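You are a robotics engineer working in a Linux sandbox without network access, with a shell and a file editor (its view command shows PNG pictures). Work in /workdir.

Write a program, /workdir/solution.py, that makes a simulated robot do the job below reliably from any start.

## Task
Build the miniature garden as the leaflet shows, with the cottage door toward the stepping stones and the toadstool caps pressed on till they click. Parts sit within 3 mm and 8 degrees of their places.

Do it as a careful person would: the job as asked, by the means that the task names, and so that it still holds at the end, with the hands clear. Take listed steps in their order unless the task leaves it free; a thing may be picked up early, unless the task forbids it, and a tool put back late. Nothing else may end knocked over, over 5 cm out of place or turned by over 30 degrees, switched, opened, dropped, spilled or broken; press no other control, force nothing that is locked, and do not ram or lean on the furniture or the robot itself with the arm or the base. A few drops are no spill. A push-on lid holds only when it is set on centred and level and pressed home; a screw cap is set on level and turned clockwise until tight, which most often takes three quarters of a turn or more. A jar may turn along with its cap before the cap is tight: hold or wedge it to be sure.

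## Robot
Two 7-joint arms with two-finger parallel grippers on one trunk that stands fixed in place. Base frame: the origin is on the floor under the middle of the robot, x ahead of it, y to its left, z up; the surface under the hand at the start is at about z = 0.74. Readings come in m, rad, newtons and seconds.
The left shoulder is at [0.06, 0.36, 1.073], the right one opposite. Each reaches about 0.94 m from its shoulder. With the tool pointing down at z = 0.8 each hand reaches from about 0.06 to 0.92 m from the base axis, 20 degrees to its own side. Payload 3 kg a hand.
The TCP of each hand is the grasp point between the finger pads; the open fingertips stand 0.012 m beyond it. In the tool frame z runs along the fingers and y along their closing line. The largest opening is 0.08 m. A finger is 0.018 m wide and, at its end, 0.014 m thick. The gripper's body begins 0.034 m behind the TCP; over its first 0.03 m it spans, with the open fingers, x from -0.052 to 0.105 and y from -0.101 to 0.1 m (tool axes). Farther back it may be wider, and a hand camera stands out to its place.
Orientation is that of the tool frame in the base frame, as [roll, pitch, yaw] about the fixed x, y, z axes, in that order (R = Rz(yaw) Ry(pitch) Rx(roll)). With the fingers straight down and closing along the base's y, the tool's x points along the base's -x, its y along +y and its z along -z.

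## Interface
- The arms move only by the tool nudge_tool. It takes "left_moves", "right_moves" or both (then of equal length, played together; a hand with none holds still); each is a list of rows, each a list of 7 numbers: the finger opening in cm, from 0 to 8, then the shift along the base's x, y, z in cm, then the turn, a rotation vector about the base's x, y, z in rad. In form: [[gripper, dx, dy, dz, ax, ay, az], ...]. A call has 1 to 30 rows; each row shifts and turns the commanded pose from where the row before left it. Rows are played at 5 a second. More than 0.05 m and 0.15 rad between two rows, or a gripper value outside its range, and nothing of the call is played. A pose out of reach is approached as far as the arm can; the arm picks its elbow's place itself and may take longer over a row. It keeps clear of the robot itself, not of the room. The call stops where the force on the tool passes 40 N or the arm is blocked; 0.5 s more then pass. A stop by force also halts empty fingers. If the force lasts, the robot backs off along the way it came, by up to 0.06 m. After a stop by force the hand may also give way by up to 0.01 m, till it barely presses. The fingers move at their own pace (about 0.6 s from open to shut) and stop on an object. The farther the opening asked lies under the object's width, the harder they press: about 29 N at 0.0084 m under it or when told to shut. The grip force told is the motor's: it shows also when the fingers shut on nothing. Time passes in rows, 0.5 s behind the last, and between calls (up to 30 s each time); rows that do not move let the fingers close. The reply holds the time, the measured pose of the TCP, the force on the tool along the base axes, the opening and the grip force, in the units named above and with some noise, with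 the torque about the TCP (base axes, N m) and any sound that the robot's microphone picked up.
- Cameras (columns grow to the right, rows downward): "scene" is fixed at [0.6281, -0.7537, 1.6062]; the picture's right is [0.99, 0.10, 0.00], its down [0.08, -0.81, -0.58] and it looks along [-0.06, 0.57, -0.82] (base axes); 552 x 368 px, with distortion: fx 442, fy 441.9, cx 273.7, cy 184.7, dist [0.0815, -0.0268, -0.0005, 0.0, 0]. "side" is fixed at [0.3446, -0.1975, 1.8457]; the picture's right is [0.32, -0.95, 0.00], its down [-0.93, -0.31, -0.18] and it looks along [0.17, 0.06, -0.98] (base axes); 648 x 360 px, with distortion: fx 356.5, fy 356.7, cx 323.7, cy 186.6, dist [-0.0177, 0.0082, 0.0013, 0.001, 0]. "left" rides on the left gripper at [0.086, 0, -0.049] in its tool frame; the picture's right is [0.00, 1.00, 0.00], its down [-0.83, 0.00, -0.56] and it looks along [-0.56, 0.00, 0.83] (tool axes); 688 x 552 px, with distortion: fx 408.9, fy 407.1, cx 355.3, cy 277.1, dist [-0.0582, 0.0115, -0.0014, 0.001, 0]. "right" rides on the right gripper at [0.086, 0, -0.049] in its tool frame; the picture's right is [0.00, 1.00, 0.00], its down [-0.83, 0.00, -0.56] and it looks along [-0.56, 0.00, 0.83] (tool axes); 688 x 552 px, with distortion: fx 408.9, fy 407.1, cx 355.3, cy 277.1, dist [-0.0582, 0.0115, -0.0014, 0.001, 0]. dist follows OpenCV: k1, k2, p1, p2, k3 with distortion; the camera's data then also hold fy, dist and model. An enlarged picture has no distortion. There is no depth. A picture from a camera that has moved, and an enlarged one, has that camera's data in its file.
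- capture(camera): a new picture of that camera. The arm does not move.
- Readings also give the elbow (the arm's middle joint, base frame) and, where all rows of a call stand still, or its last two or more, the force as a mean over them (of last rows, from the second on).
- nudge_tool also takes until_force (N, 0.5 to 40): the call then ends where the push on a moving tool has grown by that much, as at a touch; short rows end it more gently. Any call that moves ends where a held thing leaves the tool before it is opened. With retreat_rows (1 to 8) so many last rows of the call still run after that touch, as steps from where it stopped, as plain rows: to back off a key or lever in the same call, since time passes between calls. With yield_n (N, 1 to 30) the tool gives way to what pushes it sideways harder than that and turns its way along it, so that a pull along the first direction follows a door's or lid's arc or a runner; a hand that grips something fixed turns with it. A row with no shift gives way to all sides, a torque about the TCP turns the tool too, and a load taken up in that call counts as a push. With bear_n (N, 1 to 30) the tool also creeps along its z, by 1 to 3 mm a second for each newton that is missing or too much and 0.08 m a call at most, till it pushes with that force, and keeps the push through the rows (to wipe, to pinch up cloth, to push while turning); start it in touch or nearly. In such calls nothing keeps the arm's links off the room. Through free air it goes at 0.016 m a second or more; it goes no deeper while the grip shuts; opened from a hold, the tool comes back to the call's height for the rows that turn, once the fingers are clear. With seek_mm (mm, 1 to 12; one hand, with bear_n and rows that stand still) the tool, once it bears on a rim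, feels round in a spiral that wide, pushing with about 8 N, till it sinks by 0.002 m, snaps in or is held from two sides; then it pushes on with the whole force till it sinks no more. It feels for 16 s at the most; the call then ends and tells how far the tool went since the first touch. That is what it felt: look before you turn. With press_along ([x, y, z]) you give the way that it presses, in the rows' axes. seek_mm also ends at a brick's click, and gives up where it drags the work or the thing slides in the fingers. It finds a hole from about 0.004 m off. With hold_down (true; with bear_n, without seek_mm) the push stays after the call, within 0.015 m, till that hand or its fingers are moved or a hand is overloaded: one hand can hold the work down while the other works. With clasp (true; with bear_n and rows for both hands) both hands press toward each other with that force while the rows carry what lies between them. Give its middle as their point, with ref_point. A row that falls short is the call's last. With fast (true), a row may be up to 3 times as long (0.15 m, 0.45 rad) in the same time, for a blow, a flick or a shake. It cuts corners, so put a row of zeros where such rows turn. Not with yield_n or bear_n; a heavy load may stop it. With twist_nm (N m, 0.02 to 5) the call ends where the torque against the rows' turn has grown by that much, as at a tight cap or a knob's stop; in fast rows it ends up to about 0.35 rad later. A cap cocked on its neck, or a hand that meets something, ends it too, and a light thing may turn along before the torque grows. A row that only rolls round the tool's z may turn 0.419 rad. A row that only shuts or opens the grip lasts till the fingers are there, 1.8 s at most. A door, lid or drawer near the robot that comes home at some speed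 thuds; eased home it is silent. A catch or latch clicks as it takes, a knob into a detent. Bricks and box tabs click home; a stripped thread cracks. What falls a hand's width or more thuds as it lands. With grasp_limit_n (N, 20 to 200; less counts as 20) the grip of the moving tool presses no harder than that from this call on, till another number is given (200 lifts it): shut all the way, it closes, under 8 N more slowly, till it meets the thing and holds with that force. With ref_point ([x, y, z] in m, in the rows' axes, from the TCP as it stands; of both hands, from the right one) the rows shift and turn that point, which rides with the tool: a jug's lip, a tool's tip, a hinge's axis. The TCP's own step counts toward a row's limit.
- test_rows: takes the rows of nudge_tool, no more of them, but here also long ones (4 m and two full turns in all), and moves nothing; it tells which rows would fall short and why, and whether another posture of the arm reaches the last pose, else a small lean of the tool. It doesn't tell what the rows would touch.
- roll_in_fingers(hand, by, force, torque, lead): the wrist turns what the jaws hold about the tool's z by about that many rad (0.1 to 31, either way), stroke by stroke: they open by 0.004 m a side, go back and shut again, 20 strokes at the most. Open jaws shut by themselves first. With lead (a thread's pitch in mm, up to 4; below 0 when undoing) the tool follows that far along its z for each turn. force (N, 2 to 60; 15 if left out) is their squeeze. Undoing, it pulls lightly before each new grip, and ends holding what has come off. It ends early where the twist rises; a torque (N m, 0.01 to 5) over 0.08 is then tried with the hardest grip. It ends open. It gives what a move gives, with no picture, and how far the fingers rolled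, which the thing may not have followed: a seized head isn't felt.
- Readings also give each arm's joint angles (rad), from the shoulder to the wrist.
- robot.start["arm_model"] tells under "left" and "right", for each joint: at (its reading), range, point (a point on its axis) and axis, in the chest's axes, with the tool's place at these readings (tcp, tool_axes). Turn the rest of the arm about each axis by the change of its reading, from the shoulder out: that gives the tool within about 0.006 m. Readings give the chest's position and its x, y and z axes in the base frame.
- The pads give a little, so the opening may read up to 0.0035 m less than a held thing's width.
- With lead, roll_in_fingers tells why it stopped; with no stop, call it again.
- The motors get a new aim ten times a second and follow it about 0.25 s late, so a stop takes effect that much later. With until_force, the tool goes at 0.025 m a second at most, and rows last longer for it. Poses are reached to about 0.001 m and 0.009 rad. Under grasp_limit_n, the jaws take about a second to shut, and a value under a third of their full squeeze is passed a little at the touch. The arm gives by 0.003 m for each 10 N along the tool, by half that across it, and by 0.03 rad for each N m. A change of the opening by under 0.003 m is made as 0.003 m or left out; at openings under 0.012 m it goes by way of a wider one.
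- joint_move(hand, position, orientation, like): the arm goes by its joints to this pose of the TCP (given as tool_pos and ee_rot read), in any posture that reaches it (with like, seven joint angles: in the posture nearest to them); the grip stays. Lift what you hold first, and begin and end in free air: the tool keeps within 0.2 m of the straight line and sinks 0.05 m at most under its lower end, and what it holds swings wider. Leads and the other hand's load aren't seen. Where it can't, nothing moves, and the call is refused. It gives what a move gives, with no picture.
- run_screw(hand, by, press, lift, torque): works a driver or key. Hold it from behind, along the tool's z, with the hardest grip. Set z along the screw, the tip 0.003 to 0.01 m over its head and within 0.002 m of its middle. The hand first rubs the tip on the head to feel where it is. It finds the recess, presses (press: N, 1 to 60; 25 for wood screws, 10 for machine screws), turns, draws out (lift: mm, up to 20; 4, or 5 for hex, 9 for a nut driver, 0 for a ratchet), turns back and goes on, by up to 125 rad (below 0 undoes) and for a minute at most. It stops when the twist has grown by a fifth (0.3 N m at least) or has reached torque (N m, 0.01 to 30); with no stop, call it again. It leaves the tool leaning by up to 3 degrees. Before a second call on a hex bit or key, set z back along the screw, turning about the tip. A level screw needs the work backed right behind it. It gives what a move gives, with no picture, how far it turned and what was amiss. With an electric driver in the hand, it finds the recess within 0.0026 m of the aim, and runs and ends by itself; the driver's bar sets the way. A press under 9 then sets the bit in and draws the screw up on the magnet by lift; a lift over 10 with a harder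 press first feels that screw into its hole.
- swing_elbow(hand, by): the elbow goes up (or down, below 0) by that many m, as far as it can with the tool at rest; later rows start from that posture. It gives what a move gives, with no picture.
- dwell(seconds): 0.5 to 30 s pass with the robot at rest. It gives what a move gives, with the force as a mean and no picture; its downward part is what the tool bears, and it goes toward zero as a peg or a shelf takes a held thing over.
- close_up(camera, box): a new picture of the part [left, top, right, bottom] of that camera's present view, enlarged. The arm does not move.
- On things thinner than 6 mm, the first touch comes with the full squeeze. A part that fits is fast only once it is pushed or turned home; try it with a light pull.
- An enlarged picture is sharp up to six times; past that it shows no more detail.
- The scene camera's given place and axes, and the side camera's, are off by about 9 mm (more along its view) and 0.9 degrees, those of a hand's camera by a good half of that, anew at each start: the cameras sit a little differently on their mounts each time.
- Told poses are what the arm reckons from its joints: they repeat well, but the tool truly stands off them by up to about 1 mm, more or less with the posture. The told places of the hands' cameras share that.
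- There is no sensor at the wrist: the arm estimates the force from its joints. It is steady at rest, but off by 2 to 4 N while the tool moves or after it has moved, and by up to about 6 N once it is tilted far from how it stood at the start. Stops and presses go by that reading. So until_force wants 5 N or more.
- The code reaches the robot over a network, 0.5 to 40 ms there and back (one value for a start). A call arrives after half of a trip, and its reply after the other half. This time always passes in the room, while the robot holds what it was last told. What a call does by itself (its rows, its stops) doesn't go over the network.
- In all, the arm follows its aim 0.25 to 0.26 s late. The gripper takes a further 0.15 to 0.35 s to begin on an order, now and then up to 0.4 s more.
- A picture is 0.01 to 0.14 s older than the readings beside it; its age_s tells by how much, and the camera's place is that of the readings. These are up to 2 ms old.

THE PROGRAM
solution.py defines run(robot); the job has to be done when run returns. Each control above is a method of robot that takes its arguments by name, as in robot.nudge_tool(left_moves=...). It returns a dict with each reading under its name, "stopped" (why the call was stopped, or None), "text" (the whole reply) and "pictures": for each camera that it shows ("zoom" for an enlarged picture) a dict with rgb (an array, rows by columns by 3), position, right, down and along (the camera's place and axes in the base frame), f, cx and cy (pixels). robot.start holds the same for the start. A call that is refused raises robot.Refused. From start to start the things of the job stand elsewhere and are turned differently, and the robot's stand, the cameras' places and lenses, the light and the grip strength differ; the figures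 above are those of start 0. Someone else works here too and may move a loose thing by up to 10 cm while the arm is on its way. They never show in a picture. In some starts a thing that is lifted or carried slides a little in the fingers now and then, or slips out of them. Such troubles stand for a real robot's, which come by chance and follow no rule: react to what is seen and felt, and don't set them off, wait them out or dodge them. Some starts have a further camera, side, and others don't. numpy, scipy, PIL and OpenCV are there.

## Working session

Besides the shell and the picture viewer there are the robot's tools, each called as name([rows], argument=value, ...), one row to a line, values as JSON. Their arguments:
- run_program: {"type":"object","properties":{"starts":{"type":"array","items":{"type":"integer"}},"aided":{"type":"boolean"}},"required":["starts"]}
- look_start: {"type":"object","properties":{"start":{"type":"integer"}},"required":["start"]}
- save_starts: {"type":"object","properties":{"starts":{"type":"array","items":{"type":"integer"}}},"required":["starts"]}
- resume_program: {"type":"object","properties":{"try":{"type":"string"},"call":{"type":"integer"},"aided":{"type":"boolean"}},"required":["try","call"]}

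Start 0 reads:
time_s: 0.0
left_tool_pos: [0.6011, 0.1508, 0.9832]
left_ee_rot: [3.142, 0.0, -3.141]
left_ft_force: [0.0, 0.0, 0.0]
left_torque: [0.0, 0.0, 0.0]
left_opening: 0.0799
left_grip_force: 0.2
left_joint angles: [0.286, 0.194, 0.086, 2.058, -0.021, 0.892, 0.384]
left_elbow: [0.1942, 0.3131, 1.3671]
right_tool_pos: [0.4583, -0.29, 1.0819]
right_ee_rot: [3.141, 0.0, 3.142]
right_ft_force: [0.0, 0.0, 0.0]
right_torque: [0.0, 0.0, 0.0]
right_opening: 0.0799
right_grip_force: 0.1
right_joint angles: [0.087, -0.449, 0.08, 2.499, 0.038, 1.091, 0.141]
right_elbow: [-0.0027, -0.359, 1.3929]
chest position: [0.0, -0.0002, 1.0729]
chest axes: [[1.0, 0.0, 0.0], [0.0, 1.0, 0.0], [0.0, 0.0, 1.0]]
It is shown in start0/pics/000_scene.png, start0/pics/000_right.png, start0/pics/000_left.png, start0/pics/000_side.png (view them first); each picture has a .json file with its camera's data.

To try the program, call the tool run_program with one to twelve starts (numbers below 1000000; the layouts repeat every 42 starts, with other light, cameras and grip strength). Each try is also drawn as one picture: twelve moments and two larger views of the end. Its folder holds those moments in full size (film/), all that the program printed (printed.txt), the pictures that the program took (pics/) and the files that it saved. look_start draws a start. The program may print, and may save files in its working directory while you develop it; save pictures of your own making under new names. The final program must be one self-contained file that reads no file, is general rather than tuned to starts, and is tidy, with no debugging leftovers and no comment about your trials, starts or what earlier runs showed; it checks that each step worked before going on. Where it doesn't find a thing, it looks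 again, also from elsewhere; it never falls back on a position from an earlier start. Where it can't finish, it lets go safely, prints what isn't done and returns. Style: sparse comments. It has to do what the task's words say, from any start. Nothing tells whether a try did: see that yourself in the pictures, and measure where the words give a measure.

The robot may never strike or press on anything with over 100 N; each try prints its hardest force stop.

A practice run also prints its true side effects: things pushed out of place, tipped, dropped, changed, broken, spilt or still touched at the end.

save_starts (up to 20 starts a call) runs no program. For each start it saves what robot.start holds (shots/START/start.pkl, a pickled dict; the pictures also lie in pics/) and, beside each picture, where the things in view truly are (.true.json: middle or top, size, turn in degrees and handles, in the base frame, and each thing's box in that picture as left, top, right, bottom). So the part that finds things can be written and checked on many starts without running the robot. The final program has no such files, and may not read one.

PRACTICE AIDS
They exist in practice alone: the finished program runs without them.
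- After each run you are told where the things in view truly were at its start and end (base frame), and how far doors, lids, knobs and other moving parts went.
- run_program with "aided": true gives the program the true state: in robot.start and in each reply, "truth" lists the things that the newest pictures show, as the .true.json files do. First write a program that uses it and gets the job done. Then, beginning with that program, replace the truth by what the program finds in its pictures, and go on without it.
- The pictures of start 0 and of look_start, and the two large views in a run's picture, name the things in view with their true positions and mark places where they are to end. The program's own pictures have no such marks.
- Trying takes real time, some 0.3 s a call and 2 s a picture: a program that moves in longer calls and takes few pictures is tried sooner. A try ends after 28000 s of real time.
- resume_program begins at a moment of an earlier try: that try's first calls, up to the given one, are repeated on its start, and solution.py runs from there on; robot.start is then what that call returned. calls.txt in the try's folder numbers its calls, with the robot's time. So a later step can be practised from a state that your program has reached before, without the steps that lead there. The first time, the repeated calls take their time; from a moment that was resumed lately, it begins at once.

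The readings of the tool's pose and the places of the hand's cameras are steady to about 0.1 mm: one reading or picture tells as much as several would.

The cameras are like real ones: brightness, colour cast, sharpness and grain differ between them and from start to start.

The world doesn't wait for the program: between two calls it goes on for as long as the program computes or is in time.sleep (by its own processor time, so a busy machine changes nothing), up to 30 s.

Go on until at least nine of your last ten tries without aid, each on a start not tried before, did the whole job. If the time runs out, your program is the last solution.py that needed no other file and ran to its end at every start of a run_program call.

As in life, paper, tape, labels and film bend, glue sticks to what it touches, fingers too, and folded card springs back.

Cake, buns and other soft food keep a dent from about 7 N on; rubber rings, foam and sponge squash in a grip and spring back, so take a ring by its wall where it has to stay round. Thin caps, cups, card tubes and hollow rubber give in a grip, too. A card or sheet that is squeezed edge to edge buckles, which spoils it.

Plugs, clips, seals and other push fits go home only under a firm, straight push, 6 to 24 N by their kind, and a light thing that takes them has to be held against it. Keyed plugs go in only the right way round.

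```bash
cd /workdir; ls -laR . | head -50; for f in start0/pics/*.json; do echo $f; cat $f; echo; done; nproc; free -g; python3 -c "import numpy, scipy, cv2; print(numpy.__version__, scipy.__version__, cv2.__version__)"
```

```text
.:
total 16
drwxr-xr-x  4 agent agent 4096 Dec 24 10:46 .
drwxr-xr-x 22 root  root  4096 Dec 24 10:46 ..
drwxr-xr-x  2 agent agent 4096 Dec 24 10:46 pics
drwxr-xr-x  3 agent agent 4096 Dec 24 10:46 start0

./pics:
total 8
drwxr-xr-x 2 agent agent 4096 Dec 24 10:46 .
drwxr-xr-x 4 agent agent 4096 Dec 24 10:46 ..

./start0:
total 12
drwxr-xr-x 3 agent agent 4096 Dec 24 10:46 .
drwxr-xr-x 4 agent agent 4096 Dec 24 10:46 ..
drwxr-xr-x 2 agent agent 4096 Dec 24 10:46 pics

./start0/pics:
total 1664
drwxr-xr-x 2 agent agent   4096 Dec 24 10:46 .
drwxr-xr-x 3 agent agent   4096 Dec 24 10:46 ..
-rw-r--r-- 1 agent agent    271 Jan  1  1970 000_left.json
-rw-r--r-- 1 agent agent 529010 Jan  1  1970 000_left.png
-rw-r--r-- 1 agent agent    275 Jan  1  1970 000_right.json
-rw-r--r-- 1 agent agent 478584 Jan  1  1970 000_right.png
-rw-r--r-- 1 agent agent    274 Jan  1  1970 000_scene.json
-rw-r--r-- 1 agent agent 282467 Jan  1  1970 000_scene.png
-rw-r--r-- 1 agent agent    274 Jan  1  1970 000_side.json
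-rw-r--r-- 1 agent agent 383680 Jan  1  1970 000_side.png
start0/pics/000_left.json
{"position": [0.5147, 0.15, 1.032], "right": [-0.0011, 1.0, -0.0006], "down": [0.8273, 0.0012, 0.5618], "along": [0.5618, 0.0002, -0.8273], "f": 408.9, "cx": 355.3, "cy": 277.1, "fy": 407.1, "dist": [-0.0582, 0.0115, -0.0014, 0.001, 0], "model": "radial", "age_s": 0.014}
start0/pics/000_right.json
{"position": [0.3716, -0.2898, 1.1301], "right": [-0.0001, 1.0, -0.001], "down": [0.8274, 0.0006, 0.5618], "along": [0.5618, -0.0008, -0.8274], "f": 408.9, "cx": 355.3, "cy": 277.1, "fy": 407.1, "dist": [-0.0582, 0.0115, -0.0014, 0.001, 0], "model": "radial", "age_s": 0.043}
start0/pics/000_scene.json
{"position": [0.6281, -0.7537, 1.6062], "right": [0.9948, 0.1019, 0.0], "down": [0.0833, -0.8124, -0.5771], "along": [-0.0588, 0.5741, -0.8167], "f": 442.0, "cx": 273.7, "cy": 184.7, "fy": 441.9, "dist": [0.0815, -0.0268, -0.0005, 0.0, 0], "model": "radial", "age_s": 0.024}
start0/pics/000_side.json
{"position": [0.3446, -0.1975, 1.8457], "right": [0.3179, -0.9481, 0.0], "down": [-0.932, -0.3125, -0.1837], "along": [0.1742, 0.0584, -0.983], "f": 356.5, "cx": 323.7, "cy": 186.6, "fy": 356.7, "dist": [-0.0177, 0.0082, 0.0013, 0.001, 0], "model": "radial", "age_s": 0.023}
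2
               total        used        free      shared  buff/cache   available
Mem:               3           0           3           0           0           3
Swap:              0           0           0
2.3.5 1.16.1 4.12.0
```

View /workdir/start0/pics/000_scene.png

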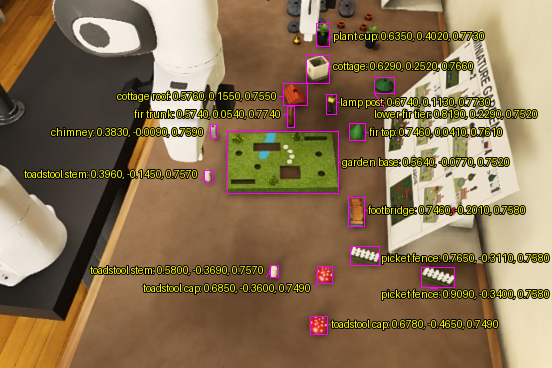

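View /workdir/start0/pics/000_right.png

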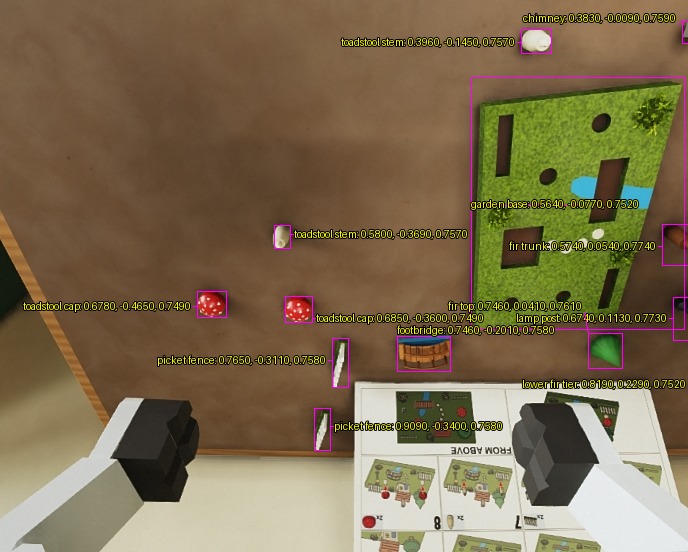

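View /workdir/start0/pics/000_left.png

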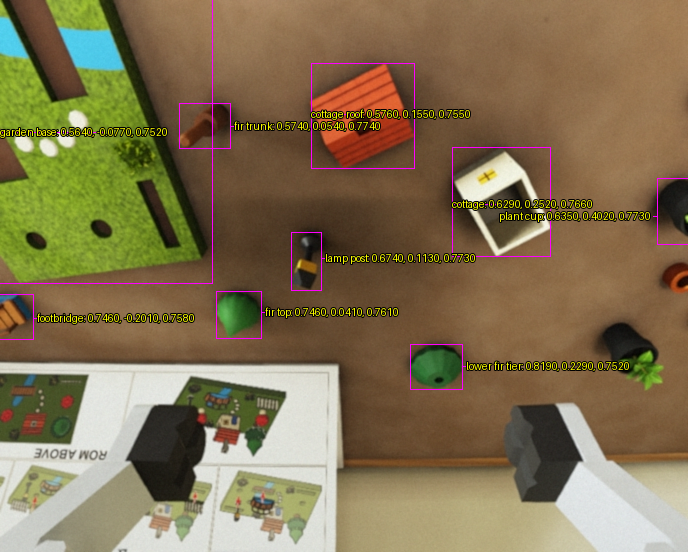

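View /workdir/start0/pics/000_side.png

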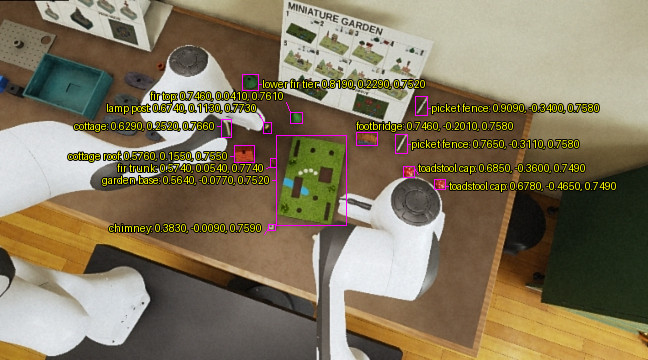

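save_starts(starts=[0,1,2,3,4,5,6,7,8,9,10,11,12,13,14,15,16,17,18,19])

```text
shots/0: start.pkl, pics/000_scene.true.json, pics/000_right.true.json, pics/000_left.true.json, pics/000_side.true.json
shots/1: start.pkl, pics/000_scene.true.json, pics/000_right.true.json, pics/000_left.true.json, pics/000_side.true.json
shots/2: start.pkl, pics/000_scene.true.json, pics/000_right.true.json, pics/000_left.true.json, pics/000_side.true.json
shots/3: start.pkl, pics/000_scene.true.json, pics/000_right.true.json, pics/000_left.true.json, pics/000_side.true.json
shots/4: start.pkl, pics/000_scene.true.json, pics/000_right.true.json, pics/000_left.true.json, pics/000_side.true.json
shots/5: start.pkl, pics/000_scene.true.json, pics/000_right.true.json, pics/000_left.true.json, pics/000_side.true.json
shots/6: start.pkl, pics/000_scene.true.json, pics/000_right.true.json, pics/000_left.true.json, pics/000_side.true.json
shots/7: start.pkl, pics/000_scene.true.json, pics/000_right.true.json, pics/000_left.true.json, pics/000_side.true.json
shots/8: start.pkl, pics/000_scene.true.json, pics/000_right.true.json, pics/000_left.true.json, pics/000_side.true.json
shots/9: start.pkl, pics/000_scene.true.json, pics/000_right.true.json, pics/000_left.true.json, pics/000_side.true.json
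shots/10: start.pkl, pics/000_scene.true.json, pics/000_right.true.json, pics/000_left.true.json, pics/000_side.true.json
shots/11: start.pkl, pics/000_scene.true.json, pics/000_right.true.json, pics/000_left.true.json, pics/000_side.true.json
shots/12: start.pkl, pics/000_scene.true.json, pics/000_right.true.json, pics/000_left.true.json, pics/000_side.true.json
shots/13: start.pkl, pics/000_scene.true.json, pics/000_right.true.json, pics/000_left.true.json, pics/000_side.true.json
shots/14: start.pkl, pics/000_scene.true.json, pics/000_right.true.json, pics/000_left.true.json, pics/000_side.true.json
shots/15: start.pkl, pics/000_scene.true.json, pics/000_right.true.json, pics/000_left.true.json, pics/000_side.true.json
shots/16: start.pkl, pics/000_scene.true.json, pics/000_right.true.json, pics/000_left.true.json, pics/000_side.true.json
shots/17: start.pkl, pics/000_scene.true.json, pics/000_right.true.json, pics/000_left.true.json, pics/000_side.true.json
shots/18: start.pkl, pics/000_scene.true.json, pics/000_right.true.json, pics/000_left.true.json, pics/000_side.true.json
shots/19: start.pkl, pics/000_scene.true.json, pics/000_right.true.json, pics/000_left.true.json, pics/000_side.true.json
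```

```bash
cd /workdir; ls -R shots | head -40; cat shots/0/pics/*scene*.true.json 2>/dev/null || find . -name "*.true.json" | head
```

```text
shots:
0
1
10
11
12
13
14
15
16
17
18
19
2
3
4
5
6
7
8
9

shots/0:
pics
start.pkl

shots/0/pics:
000_left.json
000_left.png
000_left.true.json
000_right.json
000_right.png
000_right.true.json
000_scene.json
000_scene.png
000_scene.true.json
000_side.json
000_side.png
000_side.true.json

{"time_s": 0.0, "things": [{"name": "garden base", "centre": [0.564, -0.077, 0.752], "size": [0.26, 0.17, 0.024], "yaw": -172.0, "tilt": 0, "foot_top_z": [0.74, 0.764], "box": [227, 131, 338, 193]}, {"name": "cottage", "centre": [0.629, 0.252, 0.766], "size": [0.048, 0.04, 0.052], "yaw": -146.0, "tilt": 0, "foot_top_z": [0.74, 0.792], "box": [306, 55, 329, 83]}, {"name": "footbridge", "centre": [0.746, -0.201, 0.758], "size": [0.066, 0.027, 0.036], "yaw": 96.0, "tilt": 0, "foot_top_z": [0.74, 0.776], "box": [348, 197, 364, 226]}, {"name": "picket fence", "centre": [0.909, -0.34, 0.758], "size": [0.056, 0.012, 0.036], "yaw": 165.0, "tilt": 0, "foot_top_z": [0.74, 0.776], "box": [421, 267, 454, 287]}, {"name": "picket fence", "centre": [0.765, -0.311, 0.758], "size": [0.056, 0.012, 0.036], "yaw": -11.0, "tilt": 0, "foot_top_z": [0.74, 0.776], "box": [350, 246, 379, 265]}, {"name": "fir trunk", "centre": [0.574, 0.054, 0.774], "size": [0.016, 0.016, 0.068], "yaw": -117.0, "tilt": 0, "foot_top_z": [0.74, 0.808], "box": [287, 106, 294, 127]}, {"name": "toadstool stem", "centre": [0.396, -0.145, 0.757], "size": [0.017, 0.017, 0.035], "yaw": -74.0, "tilt": 0, "foot_top_z": [0.74, 0.775], "box": [204, 170, 212, 182]}, {"name": "toadstool stem", "centre": [0.58, -0.369, 0.757], "size": [0.017, 0.017, 0.035], "yaw": -89.0, "tilt": 0, "foot_top_z": [0.74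, 0.775], "box": [270, 265, 278, 277]}, {"name": "lamp post", "centre": [0.674, 0.113, 0.773], "size": [0.016, 0.016, 0.066], "yaw": -114.0, "tilt": 0, "foot_top_z": [0.74, 0.806], "box": [326, 94, 336, 114]}, {"name": "cottage roof", "centre": [0.576, 0.155, 0.755], "size": [0.054, 0.05, 0.031], "yaw": 115.0, "tilt": 0, "foot_top_z": [0.74, 0.771], "box": [283, 83, 307, 105]}, {"name": "chimney", "centre": [0.383, -0.009, 0.759], "size": [0.014, 0.014, 0.038], "yaw": 2.0, "tilt": 0, "foot_top_z": [0.74, 0.778], "box": [210, 124, 217, 138]}, {"name": "lower fir tier", "centre": [0.819, 0.229, 0.752], "size": [0.052, 0.052, 0.024], "yaw": -128.0, "tilt": 0, "foot_top_z": [0.74, 0.764], "box": [374, 77, 394, 93]}, {"name": "fir top", "centre": [0.746, 0.041, 0.761], "size": [0.038, 0.038, 0.042], "yaw": 179.0, "tilt": 0, "foot_top_z": [0.74, 0.782], "box": [349, 123, 365, 140]}, {"name": "toadstool cap", "centre": [0.685, -0.36, 0.749], "size": [0.032, 0.032, 0.019], "yaw": -10.0, "tilt": 0, "foot_top_z": [0.74, 0.759], "box": [317, 266, 332, 283]}, {"name": "toadstool cap", "centre": [0.678, -0.465, 0.749], "size": [0.032, 0.032, 0.019], "yaw": 117.0, "tilt": 0, "foot_top_z": [0.74, 0.759], "box": [310, 316, 327, 334]}, {"name": "plant cup", "centre": [0.635, 0.402, 0.773], "size": [0.038, 0.038, 0.066], "yaw": -90.0, "tilt": 0, "foot_top_z": [0.74, 0.806], "box": [316, 23, 329, 46]}]}
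```

```bash
cd /workdir; cat > solution.py <<'EOF'
import pickle, numpy as np
def run(robot):
    print({k:(v if k not in('pictures',) else list(v)) for k,v in robot.start.items()})
    print([m for m in dir(robot) if not m.startswith('_')])
    r = robot.close_up(camera='side', box=[265,0,445,125])
    print(r['text'])
    r = robot.close_up(camera='scene', box=[375,30,535,260])
    r = robot.close_up(camera='right', box=[350,370,660,552])
    r = robot.close_up(camera='right', box=[380,380,500,460])
    r = robot.close_up(camera='left', box=[160,365,300,470])
    r = robot.close_up(camera='scene', box=[220,115,350,205])
    print({k:(v if k not in('pictures',) else {a:{c:d for c,d in b.items() if c!='rgb'} for a,b in v.items()}) for k,v in r.items()})
EOF
python3 - <<'EOF'
import pickle, numpy as np
from PIL import Image
ims=[]
for s in range(20):
    d=pickle.load(open(f'shots/{s}/start.pkl','rb'))
    ims.append(d['pictures']['scene']['rgb'])
    print(s, list(d['pictures']), ims[-1].shape, d['left_tool_pos'], d['right_tool_pos'], d['pictures']['scene']['position'])
import cv2
ims=[cv2.resize(i,(552,368)) for i in ims]
for k in range(2):
    M=np.vstack([np.hstack(ims[k*9+3*r:k*9+3*r+3]) for r in range(3)])
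    Image.fromarray(M).save(f'/tmp/m{k}.png')
EOF
```

```text
0 ['scene', 'right', 'left', 'side'] (368, 552, 3) [0.6011, 0.1508, 0.9832] [0.4583, -0.29, 1.0819] [ 0.6281 -0.7537  1.6062]
1 ['scene', 'right', 'left', 'side'] (368, 552, 3) [0.4808, 0.0656, 1.0373] [0.5693, -0.3479, 1.0866] [ 0.0965 -0.8001  1.3795]
2 ['scene', 'right', 'left', 'side'] (368, 552, 3) [0.549, 0.0956, 1.0159] [0.5308, -0.4381, 0.9985] [ 0.8557 -0.6765  1.6264]
3 ['scene', 'right', 'left', 'side'] (368, 552, 3) [0.6761, 0.1694, 0.9849] [0.5055, -0.3178, 1.0675] [ 0.018 -1.466  1.873]
4 ['scene', 'right', 'left', 'side'] (368, 552, 3) [0.5116, 0.1333, 1.0853] [0.4186, -0.3269, 1.0252] [0.7278 0.5107 1.491 ]
5 ['scene', 'right', 'left', 'side'] (368, 552, 3) [0.5592, 0.2368, 0.986] [0.509, -0.2516, 1.027] [ 0.173  -1.1483  1.5348]
6 ['scene', 'right', 'left', 'side'] (368, 552, 3) [0.5204, 0.132, 1.0605] [0.6052, -0.341, 1.0397] [ 0.2423 -0.803   1.4162]
7 ['scene', 'right', 'left', 'side'] (368, 552, 3) [0.5688, 0.1604, 0.9994] [0.5779, -0.3365, 1.0812] [ 0.2092 -0.7317  1.4264]
8 ['scene', 'right', 'left', 'side'] (368, 552, 3) [0.6118, 0.1852, 1.0594] [0.5133, -0.2525, 1.0384] [0.1052 0.6084 1.4499]
9 ['scene', 'right', 'left', 'side'] (368, 552, 3) [0.6377, 0.1744, 1.0844] [0.5124, -0.4085, 1.0647] [0.397  0.6717 1.3734]
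10 ['scene', 'right', 'left', 'side'] (368, 552, 3) [0.5221, 0.2288, 1.0095] [0.6208, -0.1802, 1.0707] [0.9016 0.4548 1.5839]
11 ['scene', 'right', 'left', 'side'] (368, 552, 3) [0.4797, 0.2051, 1.0271] [0.5451, -0.2398, 1.0425] [ 0.0414 -1.2633  1.9189]
12 ['scene', 'right', 'left', 'side'] (368, 552, 3) [0.5633, 0.2551, 1.0522] [0.5158, -0.0994, 1.0518] [ 0.8789 -0.6827  1.4648]
13 ['scene', 'right', 'left', 'side'] (368, 552, 3) [0.5753, 0.2788, 0.9965] [0.6509, -0.2466, 1.0317] [0.878  0.4152 1.5946]
14 ['scene', 'right', 'left', 'side'] (368, 552, 3) [0.5392, 0.2111, 1.0407] [0.4869, -0.2619, 1.0502] [ 0.8132 -0.5611  1.5316]
15 ['scene', 'right', 'left', 'side'] (368, 552, 3) [0.5542, 0.2889, 1.0243] [0.5361, -0.1815, 1.0219] [0.838  1.0981 2.1756]
16 ['scene', 'right', 'left', 'side'] (368, 552, 3) [0.5008, 0.1804, 0.9986] [0.5332, -0.2451, 1.0057] [ 0.9095 -0.5542  1.4784]
17 ['scene', 'right', 'left', 'side'] (368, 552, 3) [0.5091, 0.1938, 1.0383] [0.6239, -0.2719, 0.9858] [-0.2218  1.1712  1.708 ]
18 ['scene', 'right', 'left', 'side'] (368, 552, 3) [0.4868, 0.1849, 0.9867] [0.5597, -0.2172, 1.0712] [0.9002 0.5484 1.5199]
19 ['scene', 'right', 'left', 'side'] (368, 552, 3) [0.6589, 0.219, 0.9937] [0.5186, -0.2577, 0.9972] [ 0.7624 -0.6786  1.59  ]
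```

run_program(starts=[0], aided=true)

```text
start 0: the program ran to its end; ended at 0 s after 6 calls; force stops 0; side effects: none; picture: runs/002_start0/film.png
truly, at the start (base frame, m): garden base middle [0.564, -0.077, 0.752], turned -172.0 degrees; cottage middle [0.629, 0.252, 0.766], turned -146.0 degrees; footbridge middle [0.746, -0.201, 0.758], turned 96.0 degrees; picket fence middle [0.909, -0.34, 0.758], turned 165.0 degrees; picket fence middle [0.765, -0.311, 0.758], turned -11.0 degrees; fir trunk middle [0.574, 0.054, 0.774], turned -117.0 degrees; toadstool stem middle [0.396, -0.145, 0.757], turned -74.0 degrees; toadstool stem middle [0.58, -0.369, 0.757], turned -89.0 degrees; lamp post middle [0.674, 0.113, 0.773], turned -114.0 degrees; cottage roof middle [0.576, 0.155, 0.755], turned 115.0 degrees; chimney middle [0.383, -0.009, 0.759], turned 2.0 degrees; lower fir tier middle [0.819, 0.229, 0.752], turned -128.0 degrees; fir top middle [0.746, 0.041, 0.761], turned 179.0 degrees; toadstool cap middle [0.685, -0.36, 0.749], turned -10.0 degrees; toadstool cap middle [0.678, -0.465, 0.749], turned 117.0 degrees; plant cup middle [0.635, 0.402, 0.773], turned -90.0 degrees
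truly, at the end (base frame, m): garden base middle [0.564, -0.077, 0.752], turned -172.0 degrees; cottage middle [0.629, 0.252, 0.766], turned -146.0 degrees; footbridge middle [0.746, -0.201, 0.758], turned 96.0 degrees; picket fence middle [0.909, -0.34, 0.758], turned 165.0 degrees; picket fence middle [0.765, -0.311, 0.758], turned -11.0 degrees; fir trunk middle [0.574, 0.054, 0.774], turned -117.0 degrees; toadstool stem middle [0.396, -0.145, 0.757], turned -74.0 degrees; toadstool stem middle [0.58, -0.369, 0.757], turned -89.0 degrees; lamp post middle [0.674, 0.113, 0.773], turned -114.0 degrees; cottage roof middle [0.576, 0.155, 0.755], turned 115.0 degrees; chimney middle [0.383, -0.009, 0.759], turned 2.0 degrees; lower fir tier middle [0.819, 0.229, 0.752], turned -128.0 degrees; fir top middle [0.746, 0.041, 0.761], turned 179.0 degrees; toadstool cap middle [0.685, -0.36, 0.749], turned -10.0 degrees; toadstool cap middle [0.678, -0.465, 0.749], turned 117.0 degrees; plant cup middle [0.635, 0.402, 0.773], turned -90.0 degrees
, 0.752], 'size': [0.26, 0.17, 0.024], 'yaw': -172.0, 'tilt': 0, 'foot_top_z': [0.74, 0.764]}, {'name': 'cottage', 'centre': [0.629, 0.252, 0.766], 'size': [0.048, 0.04, 0.052], 'yaw': -146.0, 'tilt': 0, 'foot_top_z': [0.74, 0.792]}, {'name': 'footbridge', 'centre': [0.746, -0.201, 0.758], 'size': [0.066, 0.027, 0.036], 'yaw': 96.0, 'tilt': 0, 'foot_top_z': [0.74, 0.776]}, {'name': 'picket fence', 'centre': [0.909, -0.34, 0.758], 'size': [0.056, 0.012, 0.036], 'yaw': 165.0, 'tilt': 0, 'foot_top_z': [0.74, 0.776]}, {'name': 'picket fence', 'centre': [0.765, -0.311, 0.758], 'size': [0.056, 0.012, 0.036], 'yaw': -11.0, 'tilt': 0, 'foot_top_z': [0.74, 0.776]}, {'name': 'fir trunk', 'centre': [0.574, 0.054, 0.774], 'size': [0.016, 0.016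, 0.068], 'yaw': -117.0, 'tilt': 0, 'foot_top_z': [0.74, 0.808]}, {'name': 'toadstool stem', 'centre': [0.396, -0.145, 0.757], 'size': [0.017, 0.017, 0.035], 'yaw': -74.0, 'tilt': 0, 'foot_top_z': [0.74, 0.775]}, {'name': 'toadstool stem', 'centre': [0.58, -0.369, 0.757], 'size': [0.017, 0.017, 0.035], 'yaw': -89.0, 'tilt': 0, 'foot_top_z': [0.74, 0.775]}, {'name': 'lamp post', 'centre': [0.674, 0.113, 0.773], 'size': [0.016, 0.016, 0.066], 'yaw': -114.0, 'tilt': 0, 'foot_top_z': [0.74, 0.806]}, {'name': 'cottage roof', 'centre': [0.576, 0.155, 0.755], 'size': [0.054, 0.05, 0.031], 'yaw': 115.0, 'tilt': 0, 'foot_top_z': [0.74, 0.771]}, {'name': 'chimney', 'centre': [0.383, -0.009, 0.759], 'size': [0.014, 0.014, 0.038], 'yaw': 2.0, 'tilt': 0, 'foot_top_z': [0.74, 0.778]}, {'name': 'lower fir tier', 'centre': [0.819, 0.229, 0.752], 'size': [0.052, 0.052, 0.024], 'yaw': -128.0, 'tilt': 0, 'foot_top_z': [0.74, 0.764]}, {'name': 'fir top', 'centre': [0.746, 0.041, 0.761], 'size': [0.038, 0.038, 0.042], 'yaw': 179.0, 'tilt': 0, 'foot_top_z': [0.74, 0.782]}, {'name': 'toadstool cap', 'centre': [0.685, -0.36, 0.749], 'size': [0.032, 0.032, 0.019], 'yaw': -10.0, 'tilt': 0, 'foot_top_z': [0.74, 0.759]}, {'name': 'toadstool cap', 'centre': [0.678, -0.465, 0.749], 'size': [0.032, 0.032, 0.019], 'yaw': 117.0, 'tilt': 0, 'foot_top_z': [0.74, 0.759]}, {'name': 'plant cup', 'centre': [0.635, 0.402, 0.773], 'size': [0.038, 0.038, 0.066], 'yaw': -90.0, 'tilt': 0, 'foot_top_z': [0.74, 0.806]}], 'pictures': {'zoom': {'position': array([ 0.6281, -0.7537,  1.6062]), 'right': array([0.9948, 0.1019, 0.    ]), 'down': array([ 0.0833, -0.8124, -0.5771]), 'along': array([-0.0588,  0.5741, -0.8167]), 'f': 1832.2, 'cx': 229.2, 'cy': 288.1, 'age_s': 0.037}}}
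```

View /tmp/m0.png

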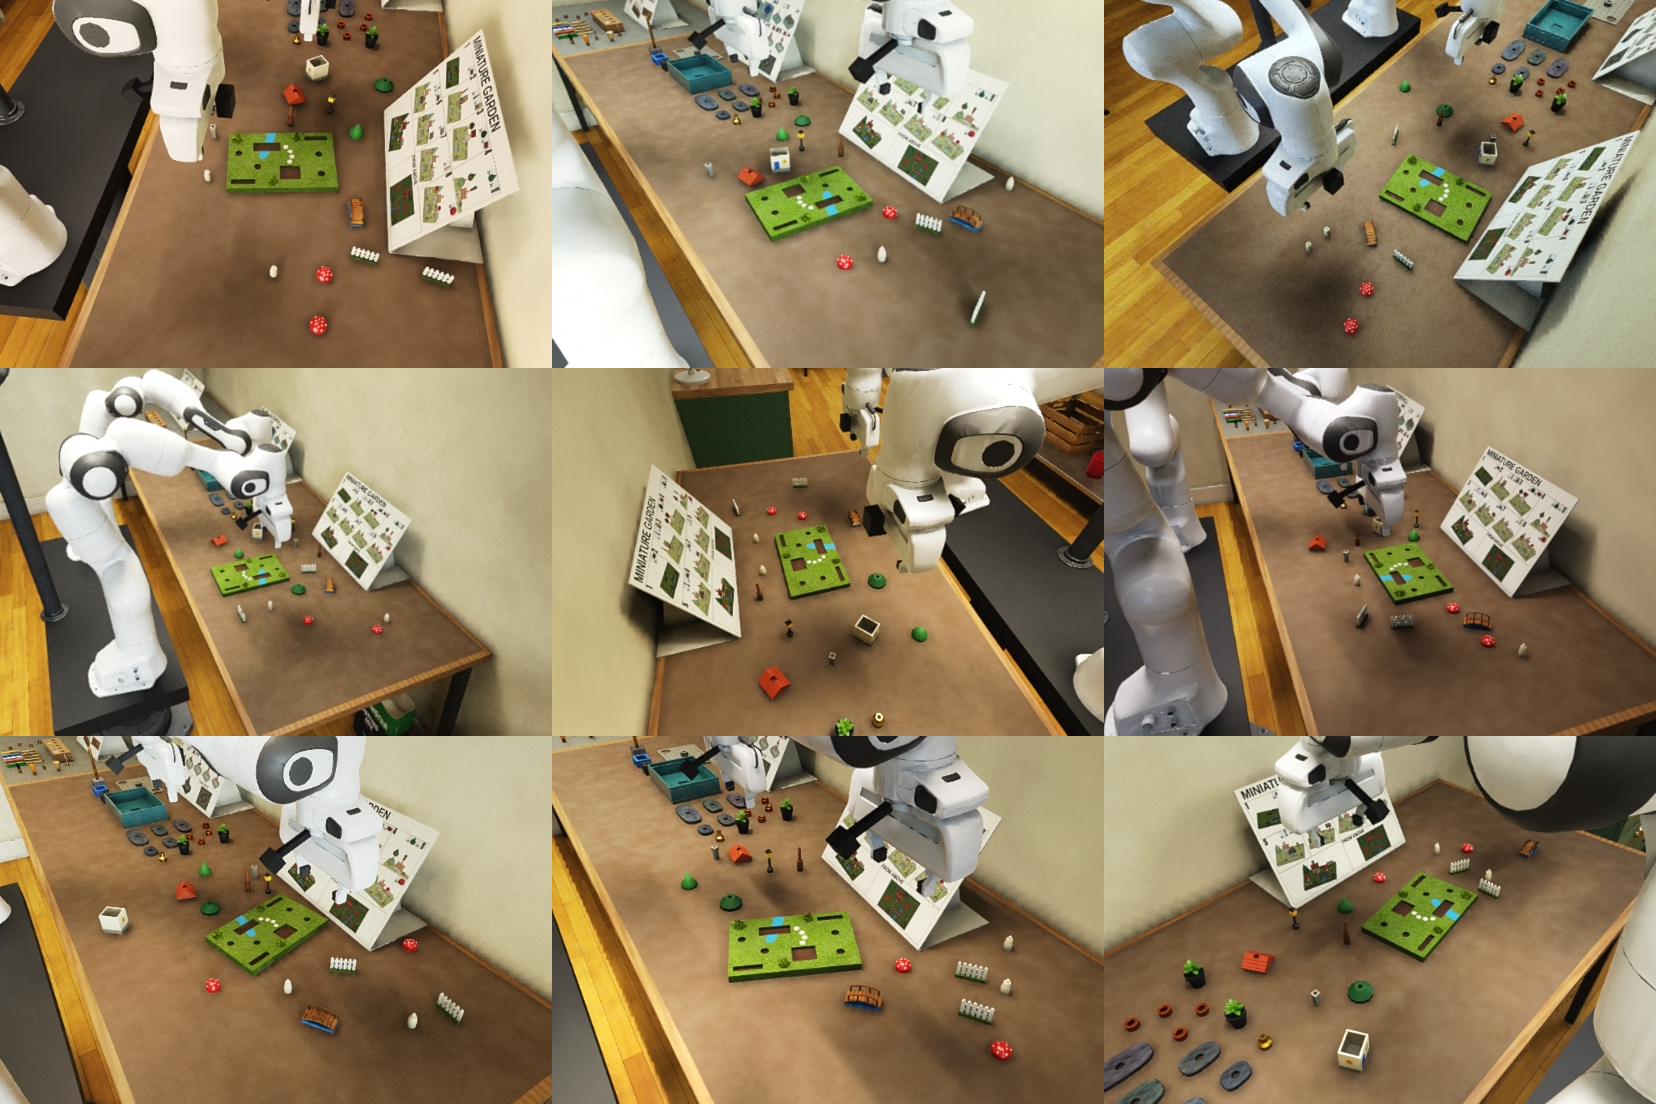

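```bash
cd /workdir; ls -R runs | head -60; head -c 3000 runs/002_start0/printed.txt
```

```text
runs:
002_start0

runs/002_start0:
calls.txt
film
film.png
pics
printed.txt
solution.py

runs/002_start0/film:
00_0s.png
01_0s.png
02_0s.png
03_0s.png
04_0s.png
05_0s.png
06_0s.png
07_0s.png
08_0s.png
09_0s.png
10_0s.png
11_0s.png

runs/002_start0/pics:
000_left.json
000_left.png
000_right.json
000_right.png
000_scene.json
000_scene.png
000_side.json
000_side.png
001_zoom.json
001_zoom.png
002_zoom.json
002_zoom.png
003_zoom.json
003_zoom.png
004_zoom.json
004_zoom.png
005_zoom.json
005_zoom.png
006_zoom.json
006_zoom.png
{'stopped': None, 'text': 'time_s: 0.0\nleft_tool_pos: [0.6011, 0.1508, 0.9832]\nleft_ee_rot: [3.142, 0.0, -3.141]\nleft_ft_force: [0.0, 0.0, 0.0]\nleft_torque: [0.0, 0.0, 0.0]\nleft_opening: 0.0799\nleft_grip_force: 0.2\nleft_joint angles: [0.286, 0.194, 0.086, 2.058, -0.021, 0.892, 0.384]\nleft_elbow: [0.1942, 0.3131, 1.3671]\nright_tool_pos: [0.4583, -0.29, 1.0819]\nright_ee_rot: [3.141, 0.0, 3.142]\nright_ft_force: [0.0, 0.0, 0.0]\nright_torque: [0.0, 0.0, 0.0]\nright_opening: 0.0799\nright_grip_force: 0.1\nright_joint angles: [0.087, -0.449, 0.08, 2.499, 0.038, 1.091, 0.141]\nright_elbow: [-0.0027, -0.359, 1.3929]\nchest position: [0.0, -0.0002, 1.0729]\nchest axes: [[1.0, 0.0, 0.0], [0.0, 1.0, 0.0], [0.0, 0.0, 1.0]]', 'time_s': 0.0, 'left_tool_pos': [0.6011, 0.1508, 0.9832], 'left_ee_rot': [3.142, 0.0, -3.141], 'left_ft_force': [0.0, 0.0, 0.0], 'left_torque': [0.0, 0.0, 0.0], 'left_opening': 0.0799, 'left_grip_force': 0.2, 'left_joint angles': [0.286, 0.194, 0.086, 2.058, -0.021, 0.892, 0.384], 'left_elbow': [0.1942, 0.3131, 1.3671], 'right_tool_pos': [0.4583, -0.29, 1.0819], 'right_ee_rot': [3.141, 0.0, 3.142], 'right_ft_force': [0.0, 0.0, 0.0], 'right_torque':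 [0.0, 0.0, 0.0], 'right_opening': 0.0799, 'right_grip_force': 0.1, 'right_joint angles': [0.087, -0.449, 0.08, 2.499, 0.038, 1.091, 0.141], 'right_elbow': [-0.0027, -0.359, 1.3929], 'chest position': [0.0, -0.0002, 1.0729], 'chest axes': [[1.0, 0.0, 0.0], [0.0, 1.0, 0.0], [0.0, 0.0, 1.0]], 'truth': [{'name': 'garden base', 'centre': [0.564, -0.077, 0.752], 'size': [0.26, 0.17, 0.024], 'yaw': -172.0, 'tilt': 0, 'foot_top_z': [0.74, 0.764]}, {'name': 'cottage', 'centre': [0.629, 0.252, 0.766], 'size': [0.048, 0.04, 0.052], 'yaw': -146.0, 'tilt': 0, 'foot_top_z': [0.74, 0.792]}, {'name': 'footbridge', 'centre': [0.746, -0.201, 0.758], 'size': [0.066, 0.027, 0.036], 'yaw': 96.0, 'tilt': 0, 'foot_top_z': [0.74, 0.776]}, {'name': 'picket fence', 'centre': [0.909, -0.34, 0.758], 'size': [0.056, 0.012, 0.036], 'yaw': 165.0, 'tilt': 0, 'foot_top_z': [0.74, 0.776]}, {'name': 'picket fence', 'centre': [0.765, -0.311, 0.758], 'size': [0.056, 0.012, 0.036], 'yaw': -11.0, 'tilt': 0, 'foot_top_z': [0.74, 0.776]}, {'name': 'fir trunk', 'centre': [0.574, 0.054, 0.774], 'size': [0.016, 0.016, 0.068], 'yaw': -117.0, 'tilt': 0, 'foot_top_z': [0.74, 0.808]}, {'name': 'toadstool stem', 'centre': [0.396, -0.145, 0.757], 'size': [0.017, 0.017, 0.035], 'yaw': -74.0, 'tilt': 0, 'foot_top_z': [0.74, 0.775]}, {'name': 'toadstool stem', 'centre': [0.58, -0.369, 0.757], 'size': [0.017, 0.017, 0.035], 'yaw': -89.0, 'tilt': 0, 'foot_top_z': [0.74, 0.775]}, {'name': 'lamp post', 'centre': [0.674, 0.113, 0.773], 'size': [0.016, 0.016, 0.066], 'yaw': -114.0, 'tilt': 0, 'foot_top_z': [0.74, 0.806]}, {'name': 'cottage roof', 'centre': [0.576, 0.155, 0.755], 'size': [0.054, 0.05, 0.031], 'yaw': 115.0, 'tilt': 0, 'foot_top_z': [0.74, 0.771]}, {'name': 'chimney', 'centre': [0.383, -0.009, 0.759], 'size': [0.014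, 0.014, 0.
```

View /workdir/runs/002_start0/film.png

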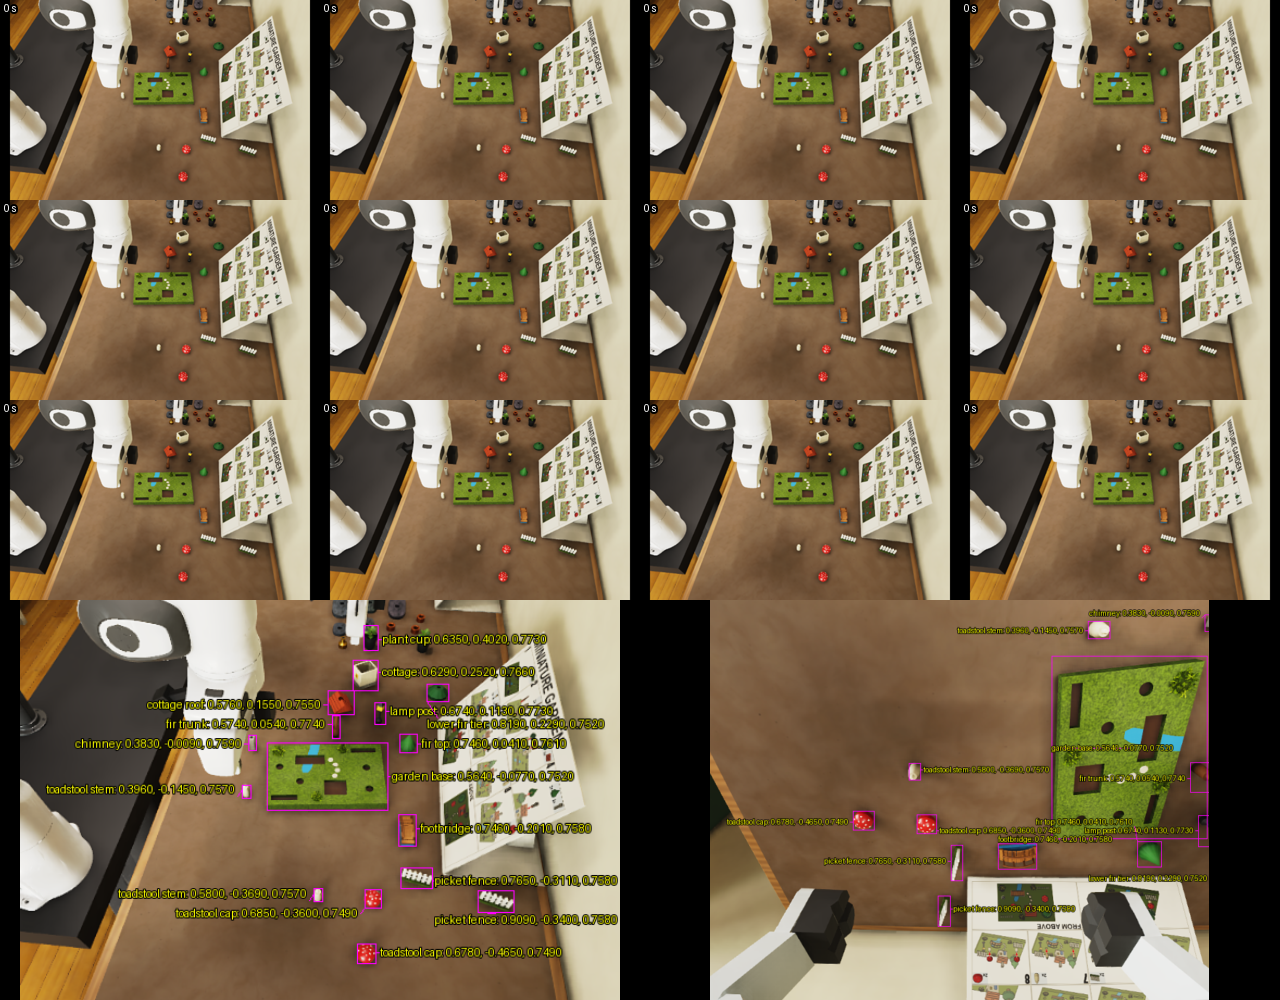

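View /workdir/runs/002_start0/pics/001_zoom.png

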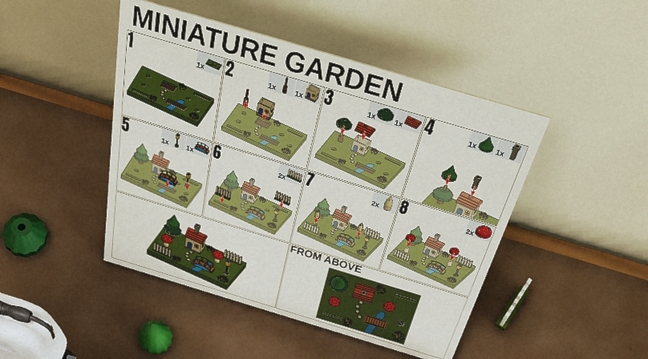

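View /workdir/runs/002_start0/pics/004_zoom.png

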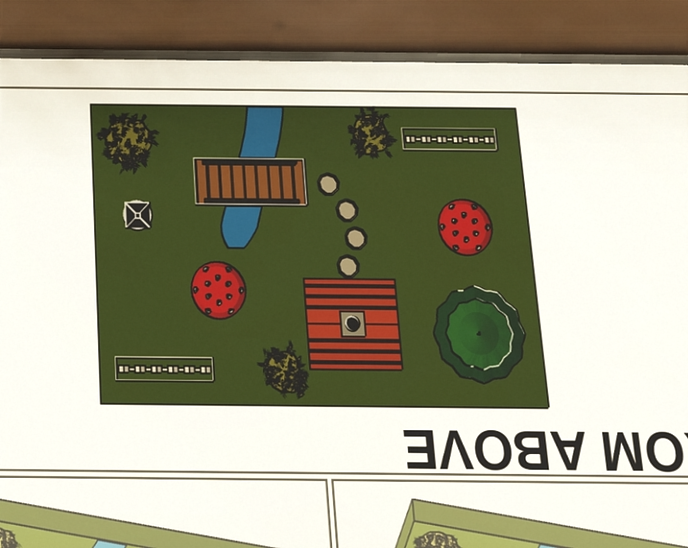

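View /workdir/runs/002_start0/pics/005_zoom.png

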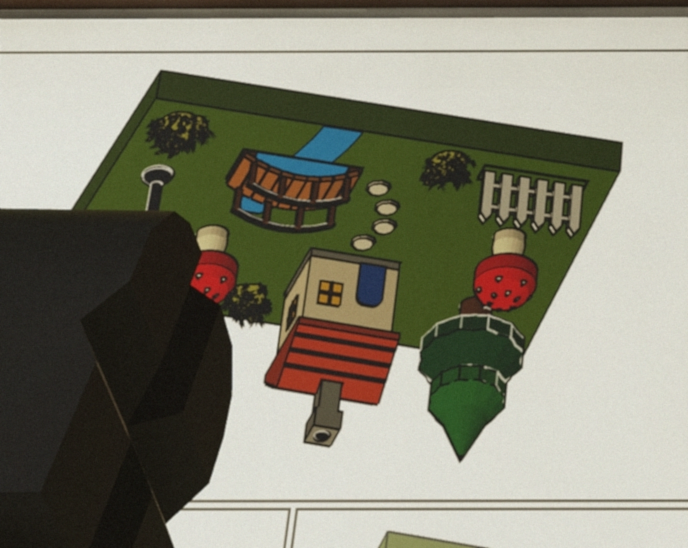

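```bash
cd /workdir; python3 - <<'EOF'
t=open('runs/002_start0/printed.txt').read()
i=t.find('arm_model'); print(t[i-10:i+4000])
EOF
cat runs/002_start0/calls.txt; for i in 1 2 3 4 5 6; do cat runs/002_start0/pics/00${i}_zoom.json; python3 -c "
from PIL import Image; print(Image.open('runs/002_start0/pics/00${i}_zoom.png').size)"; done
```

```text
'side'], 'arm_model': {'left': {'at': [0.28571, 0.19391, 0.08604, 2.05687, -0.02182, 0.89151, 0.38432], 'range': [[-2.86234, 2.86234], [-1.72788, 1.72788], [-2.86234, 2.86234], [0.10472, 3.03687], [-2.86234, 2.86234], [-0.57596, 3.12414], [-3.64774, 2.07694]], 'point': [[0.06, 0.36, 0.0], [0.06, 0.36, 0.0], [0.1184, 0.3428, 0.3101], [0.1938, 0.3133, 0.2942], [0.5196, 0.1838, 0.1172], [0.5196, 0.1838, 0.1172], [0.6012, 0.1509, 0.0102]], 'axis': [[0.0, 0.0, -1.0], [0.2818, 0.9595, 0.0], [-0.1848, 0.0543, -0.9813], [0.3616, 0.9322, -0.0165], [-0.7216, 0.2911, 0.6282], [0.3744, 0.9273, 0.0004], [-0.0003, -0.0003, 1.0]], 'slides': [False, False, False, False, False, False, False], 'tcp': [0.6012, 0.1509, -0.0898], 'tool_axes': [[-1.0, -0.0006, -0.0003], [-0.0006, 1.0, 0.0003], [0.0003, 0.0003, -1.0]]}, 'right': {'at': [0.08692, -0.44872, 0.08029, 2.49949, 0.03892, 1.09013, 0.14155], 'range': [[-2.86234, 2.86234], [-1.72788, 1.72788], [-2.86234, 2.86234], [0.10472, 3.03687], [-2.86234, 2.86234], [-0.57596, 3.12414], [-3.64774, 2.07694]], 'point': [[0.06, -0.36, 0.0], [0.06, -0.36, 0.0], [-0.0766, -0.3719, 0.2847], [-0.0034, -0.3589, 0.3204], [0.371, -0.3024, 0.2159], [0.371, -0.3024, 0.2159], [0.4581, -0.29, 0.1089]], 'axis': [[0.0, 0.0, 1.0], [-0.0869, 0.9962, 0.0], [-0.4322, -0.0377, 0.901], [-0.1586, 0.9867, -0.0348], [0.8778, 0.1248, -0.4625], [-0.1409, 0.99, -0.0003], [0.0, -0.0003, -1.0]], 'slides': [False, False, False, False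, False, False, False], 'tcp': [0.4581, -0.29, 0.0089], 'tool_axes': [[-1.0, 0.0002, 0.0001], [0.0002, 1.0, -0.0003], [0.0, -0.0003, -1.0]]}}}
['Refused', 'start']
2.85 times; it has an f, cx and cy of its own
{'stopped': None, 'text': '4.15 times; it has an f, cx and cy of its own', '4.15 times; it has an f, cx and cy of its own': '', 'truth': [{'name': 'garden base', 'centre': [0.564, -0.077, 0.752], 'size': [0.26, 0.17, 0.024], 'yaw': -172.0, 'tilt': 0, 'foot_top_z': [0.74, 0.764]}, {'name': 'cottage', 'centre': [0.629, 0.252, 0.766], 'size': [0.048, 0.04, 0.052], 'yaw': -146.0, 'tilt': 0, 'foot_top_z': [0.74, 0.792]}, {'name': 'footbridge', 'centre': [0.746, -0.201, 0.758], 'size': [0.066, 0.027, 0.036], 'yaw': 96.0, 'tilt': 0, 'foot_top_z': [0.74, 0.776]}, {'name': 'picket fence', 'centre': [0.909, -0.34, 0.758], 'size': [0.056, 0.012, 0.036], 'yaw': 165.0, 'tilt': 0, 'foot_top_z': [0.74, 0.776]}, {'name': 'picket fence', 'centre': [0.765, -0.311, 0.758], 'size': [0.056, 0.012, 0.036], 'yaw': -11.0, 'tilt': 0, 'foot_top_z': [0.74, 0.776]}, {'name': 'fir trunk', 'centre': [0.574, 0.054, 0.774], 'size': [0.016, 0.016, 0.068], 'yaw': -117.0, 'tilt': 0, 'foot_top_z': [0.74, 0.808]}, {'name': 'toadstool stem', 'centre': [0.396, -0.145, 0.757], 'size': [0.017, 0.017, 0.035], 'yaw': -74.0, 'tilt': 0, 'foot_top_z': [0.74, 0.775]}, {'name': 'toadstool stem', 'centre': [0.58, -0.369, 0.757], 'size': [0.017, 0.017, 0.035], 'yaw': -89.0, 'tilt': 0, 'foot_top_z': [0.74, 0.775]}, {'name': 'lamp post', 'centre': [0.674, 0.113, 0.773], 'size': [0.016, 0.016, 0.066], 'yaw': -114.0, 'tilt': 0, 'foot_top_z': [0.74, 0.806]}, {'name': 'cottage roof', 'centre': [0.576, 0.155, 0.755], 'size': [0.054, 0.05, 0.031], 'yaw': 115.0, 'tilt': 0, 'foot_top_z': [0.74, 0.771]}, {'name': 'chimney',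 'centre': [0.383, -0.009, 0.759], 'size': [0.014, 0.014, 0.038], 'yaw': 2.0, 'tilt': 0, 'foot_top_z': [0.74, 0.778]}, {'name': 'lower fir tier', 'centre': [0.819, 0.229, 0.752], 'size': [0.052, 0.052, 0.024], 'yaw': -128.0, 'tilt': 0, 'foot_top_z': [0.74, 0.764]}, {'name': 'fir top', 'centre': [0.746, 0.041, 0.761], 'size': [0.038, 0.038, 0.042], 'yaw': 179.0, 'tilt': 0, 'foot_top_z': [0.74, 0.782]}, {'name': 'toadstool cap', 'centre': [0.685, -0.36, 0.749], 'size': [0.032, 0.032, 0.019], 'yaw': -10.0, 'tilt': 0, 'foot_top_z': [0.74, 0.759]}, {'name': 'toadstool cap', 'centre': [0.678, -0.465, 0.749], 'size': [0.032, 0.032, 0.019], 'yaw': 117.0, 'tilt': 0, 'foot_top_z': [0.74, 0.759]}, {'name': 'plant cup', 'centre': [0.635, 0.402, 0.773], 'size': [
1 0.1 s close_up
2 0.1 s close_up
3 0.2 s close_up
4 0.2 s close_up
5 0.2 s close_up
6 0.3 s close_up
{"position": [0.3446, -0.1975, 1.8457], "right": [0.3179, -0.9481, 0.0], "down": [-0.932, -0.3125, -0.1837], "along": [0.1742, 0.0584, -0.983], "f": 1014.3, "cx": 234.6, "cy": 534.5, "age_s": 0.046}(648, 359)
{"position": [0.6281, -0.7537, 1.6062], "right": [0.9948, 0.1019, 0.0], "down": [0.0833, -0.8124, -0.5771], "along": [-0.0588, 0.5741, -0.8167], "f": 723.2, "cx": 104.1, "cy": 249.7, "age_s": 0.044}(552, 372)
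{"position": [0.3716, -0.2899, 1.1301], "right": [-0.0001, 1.0, -0.001], "down": [0.8273, 0.0006, 0.5618], "along": [0.5618, -0.0008, -0.8273], "f": 862.0, "cx": 11.8, "cy": -91.2, "age_s": 0.036}(688, 548)
{"position": [0.3716, -0.2899, 1.13], "right": [-0.0001, 1.0, -0.001], "down": [0.8273, 0.0006, 0.5618], "along": [0.5618, -0.0008, -0.8273], "f": 2293.7, "cx": -139.0, "cy": -543.4, "age_s": 0.02}(688, 548)
{"position": [0.5147, 0.1499, 1.032], "right": [-0.0011, 1.0, -0.0004], "down": [0.8274, 0.0011, 0.5615], "along": [0.5615, 0.0003, -0.8274], "f": 1933.8, "cx": 950.8, "cy": -408.0, "age_s": 0.02}(688, 548)
{"position": [0.6281, -0.7537, 1.6062], "right": [0.9948, 0.1019, 0.0], "down": [0.0833, -0.8124, -0.5771], "along": [-0.0588, 0.5741, -0.8167], "f": 1832.2, "cx": 229.2, "cy": 288.1, "age_s": 0.037}(552, 372)
```

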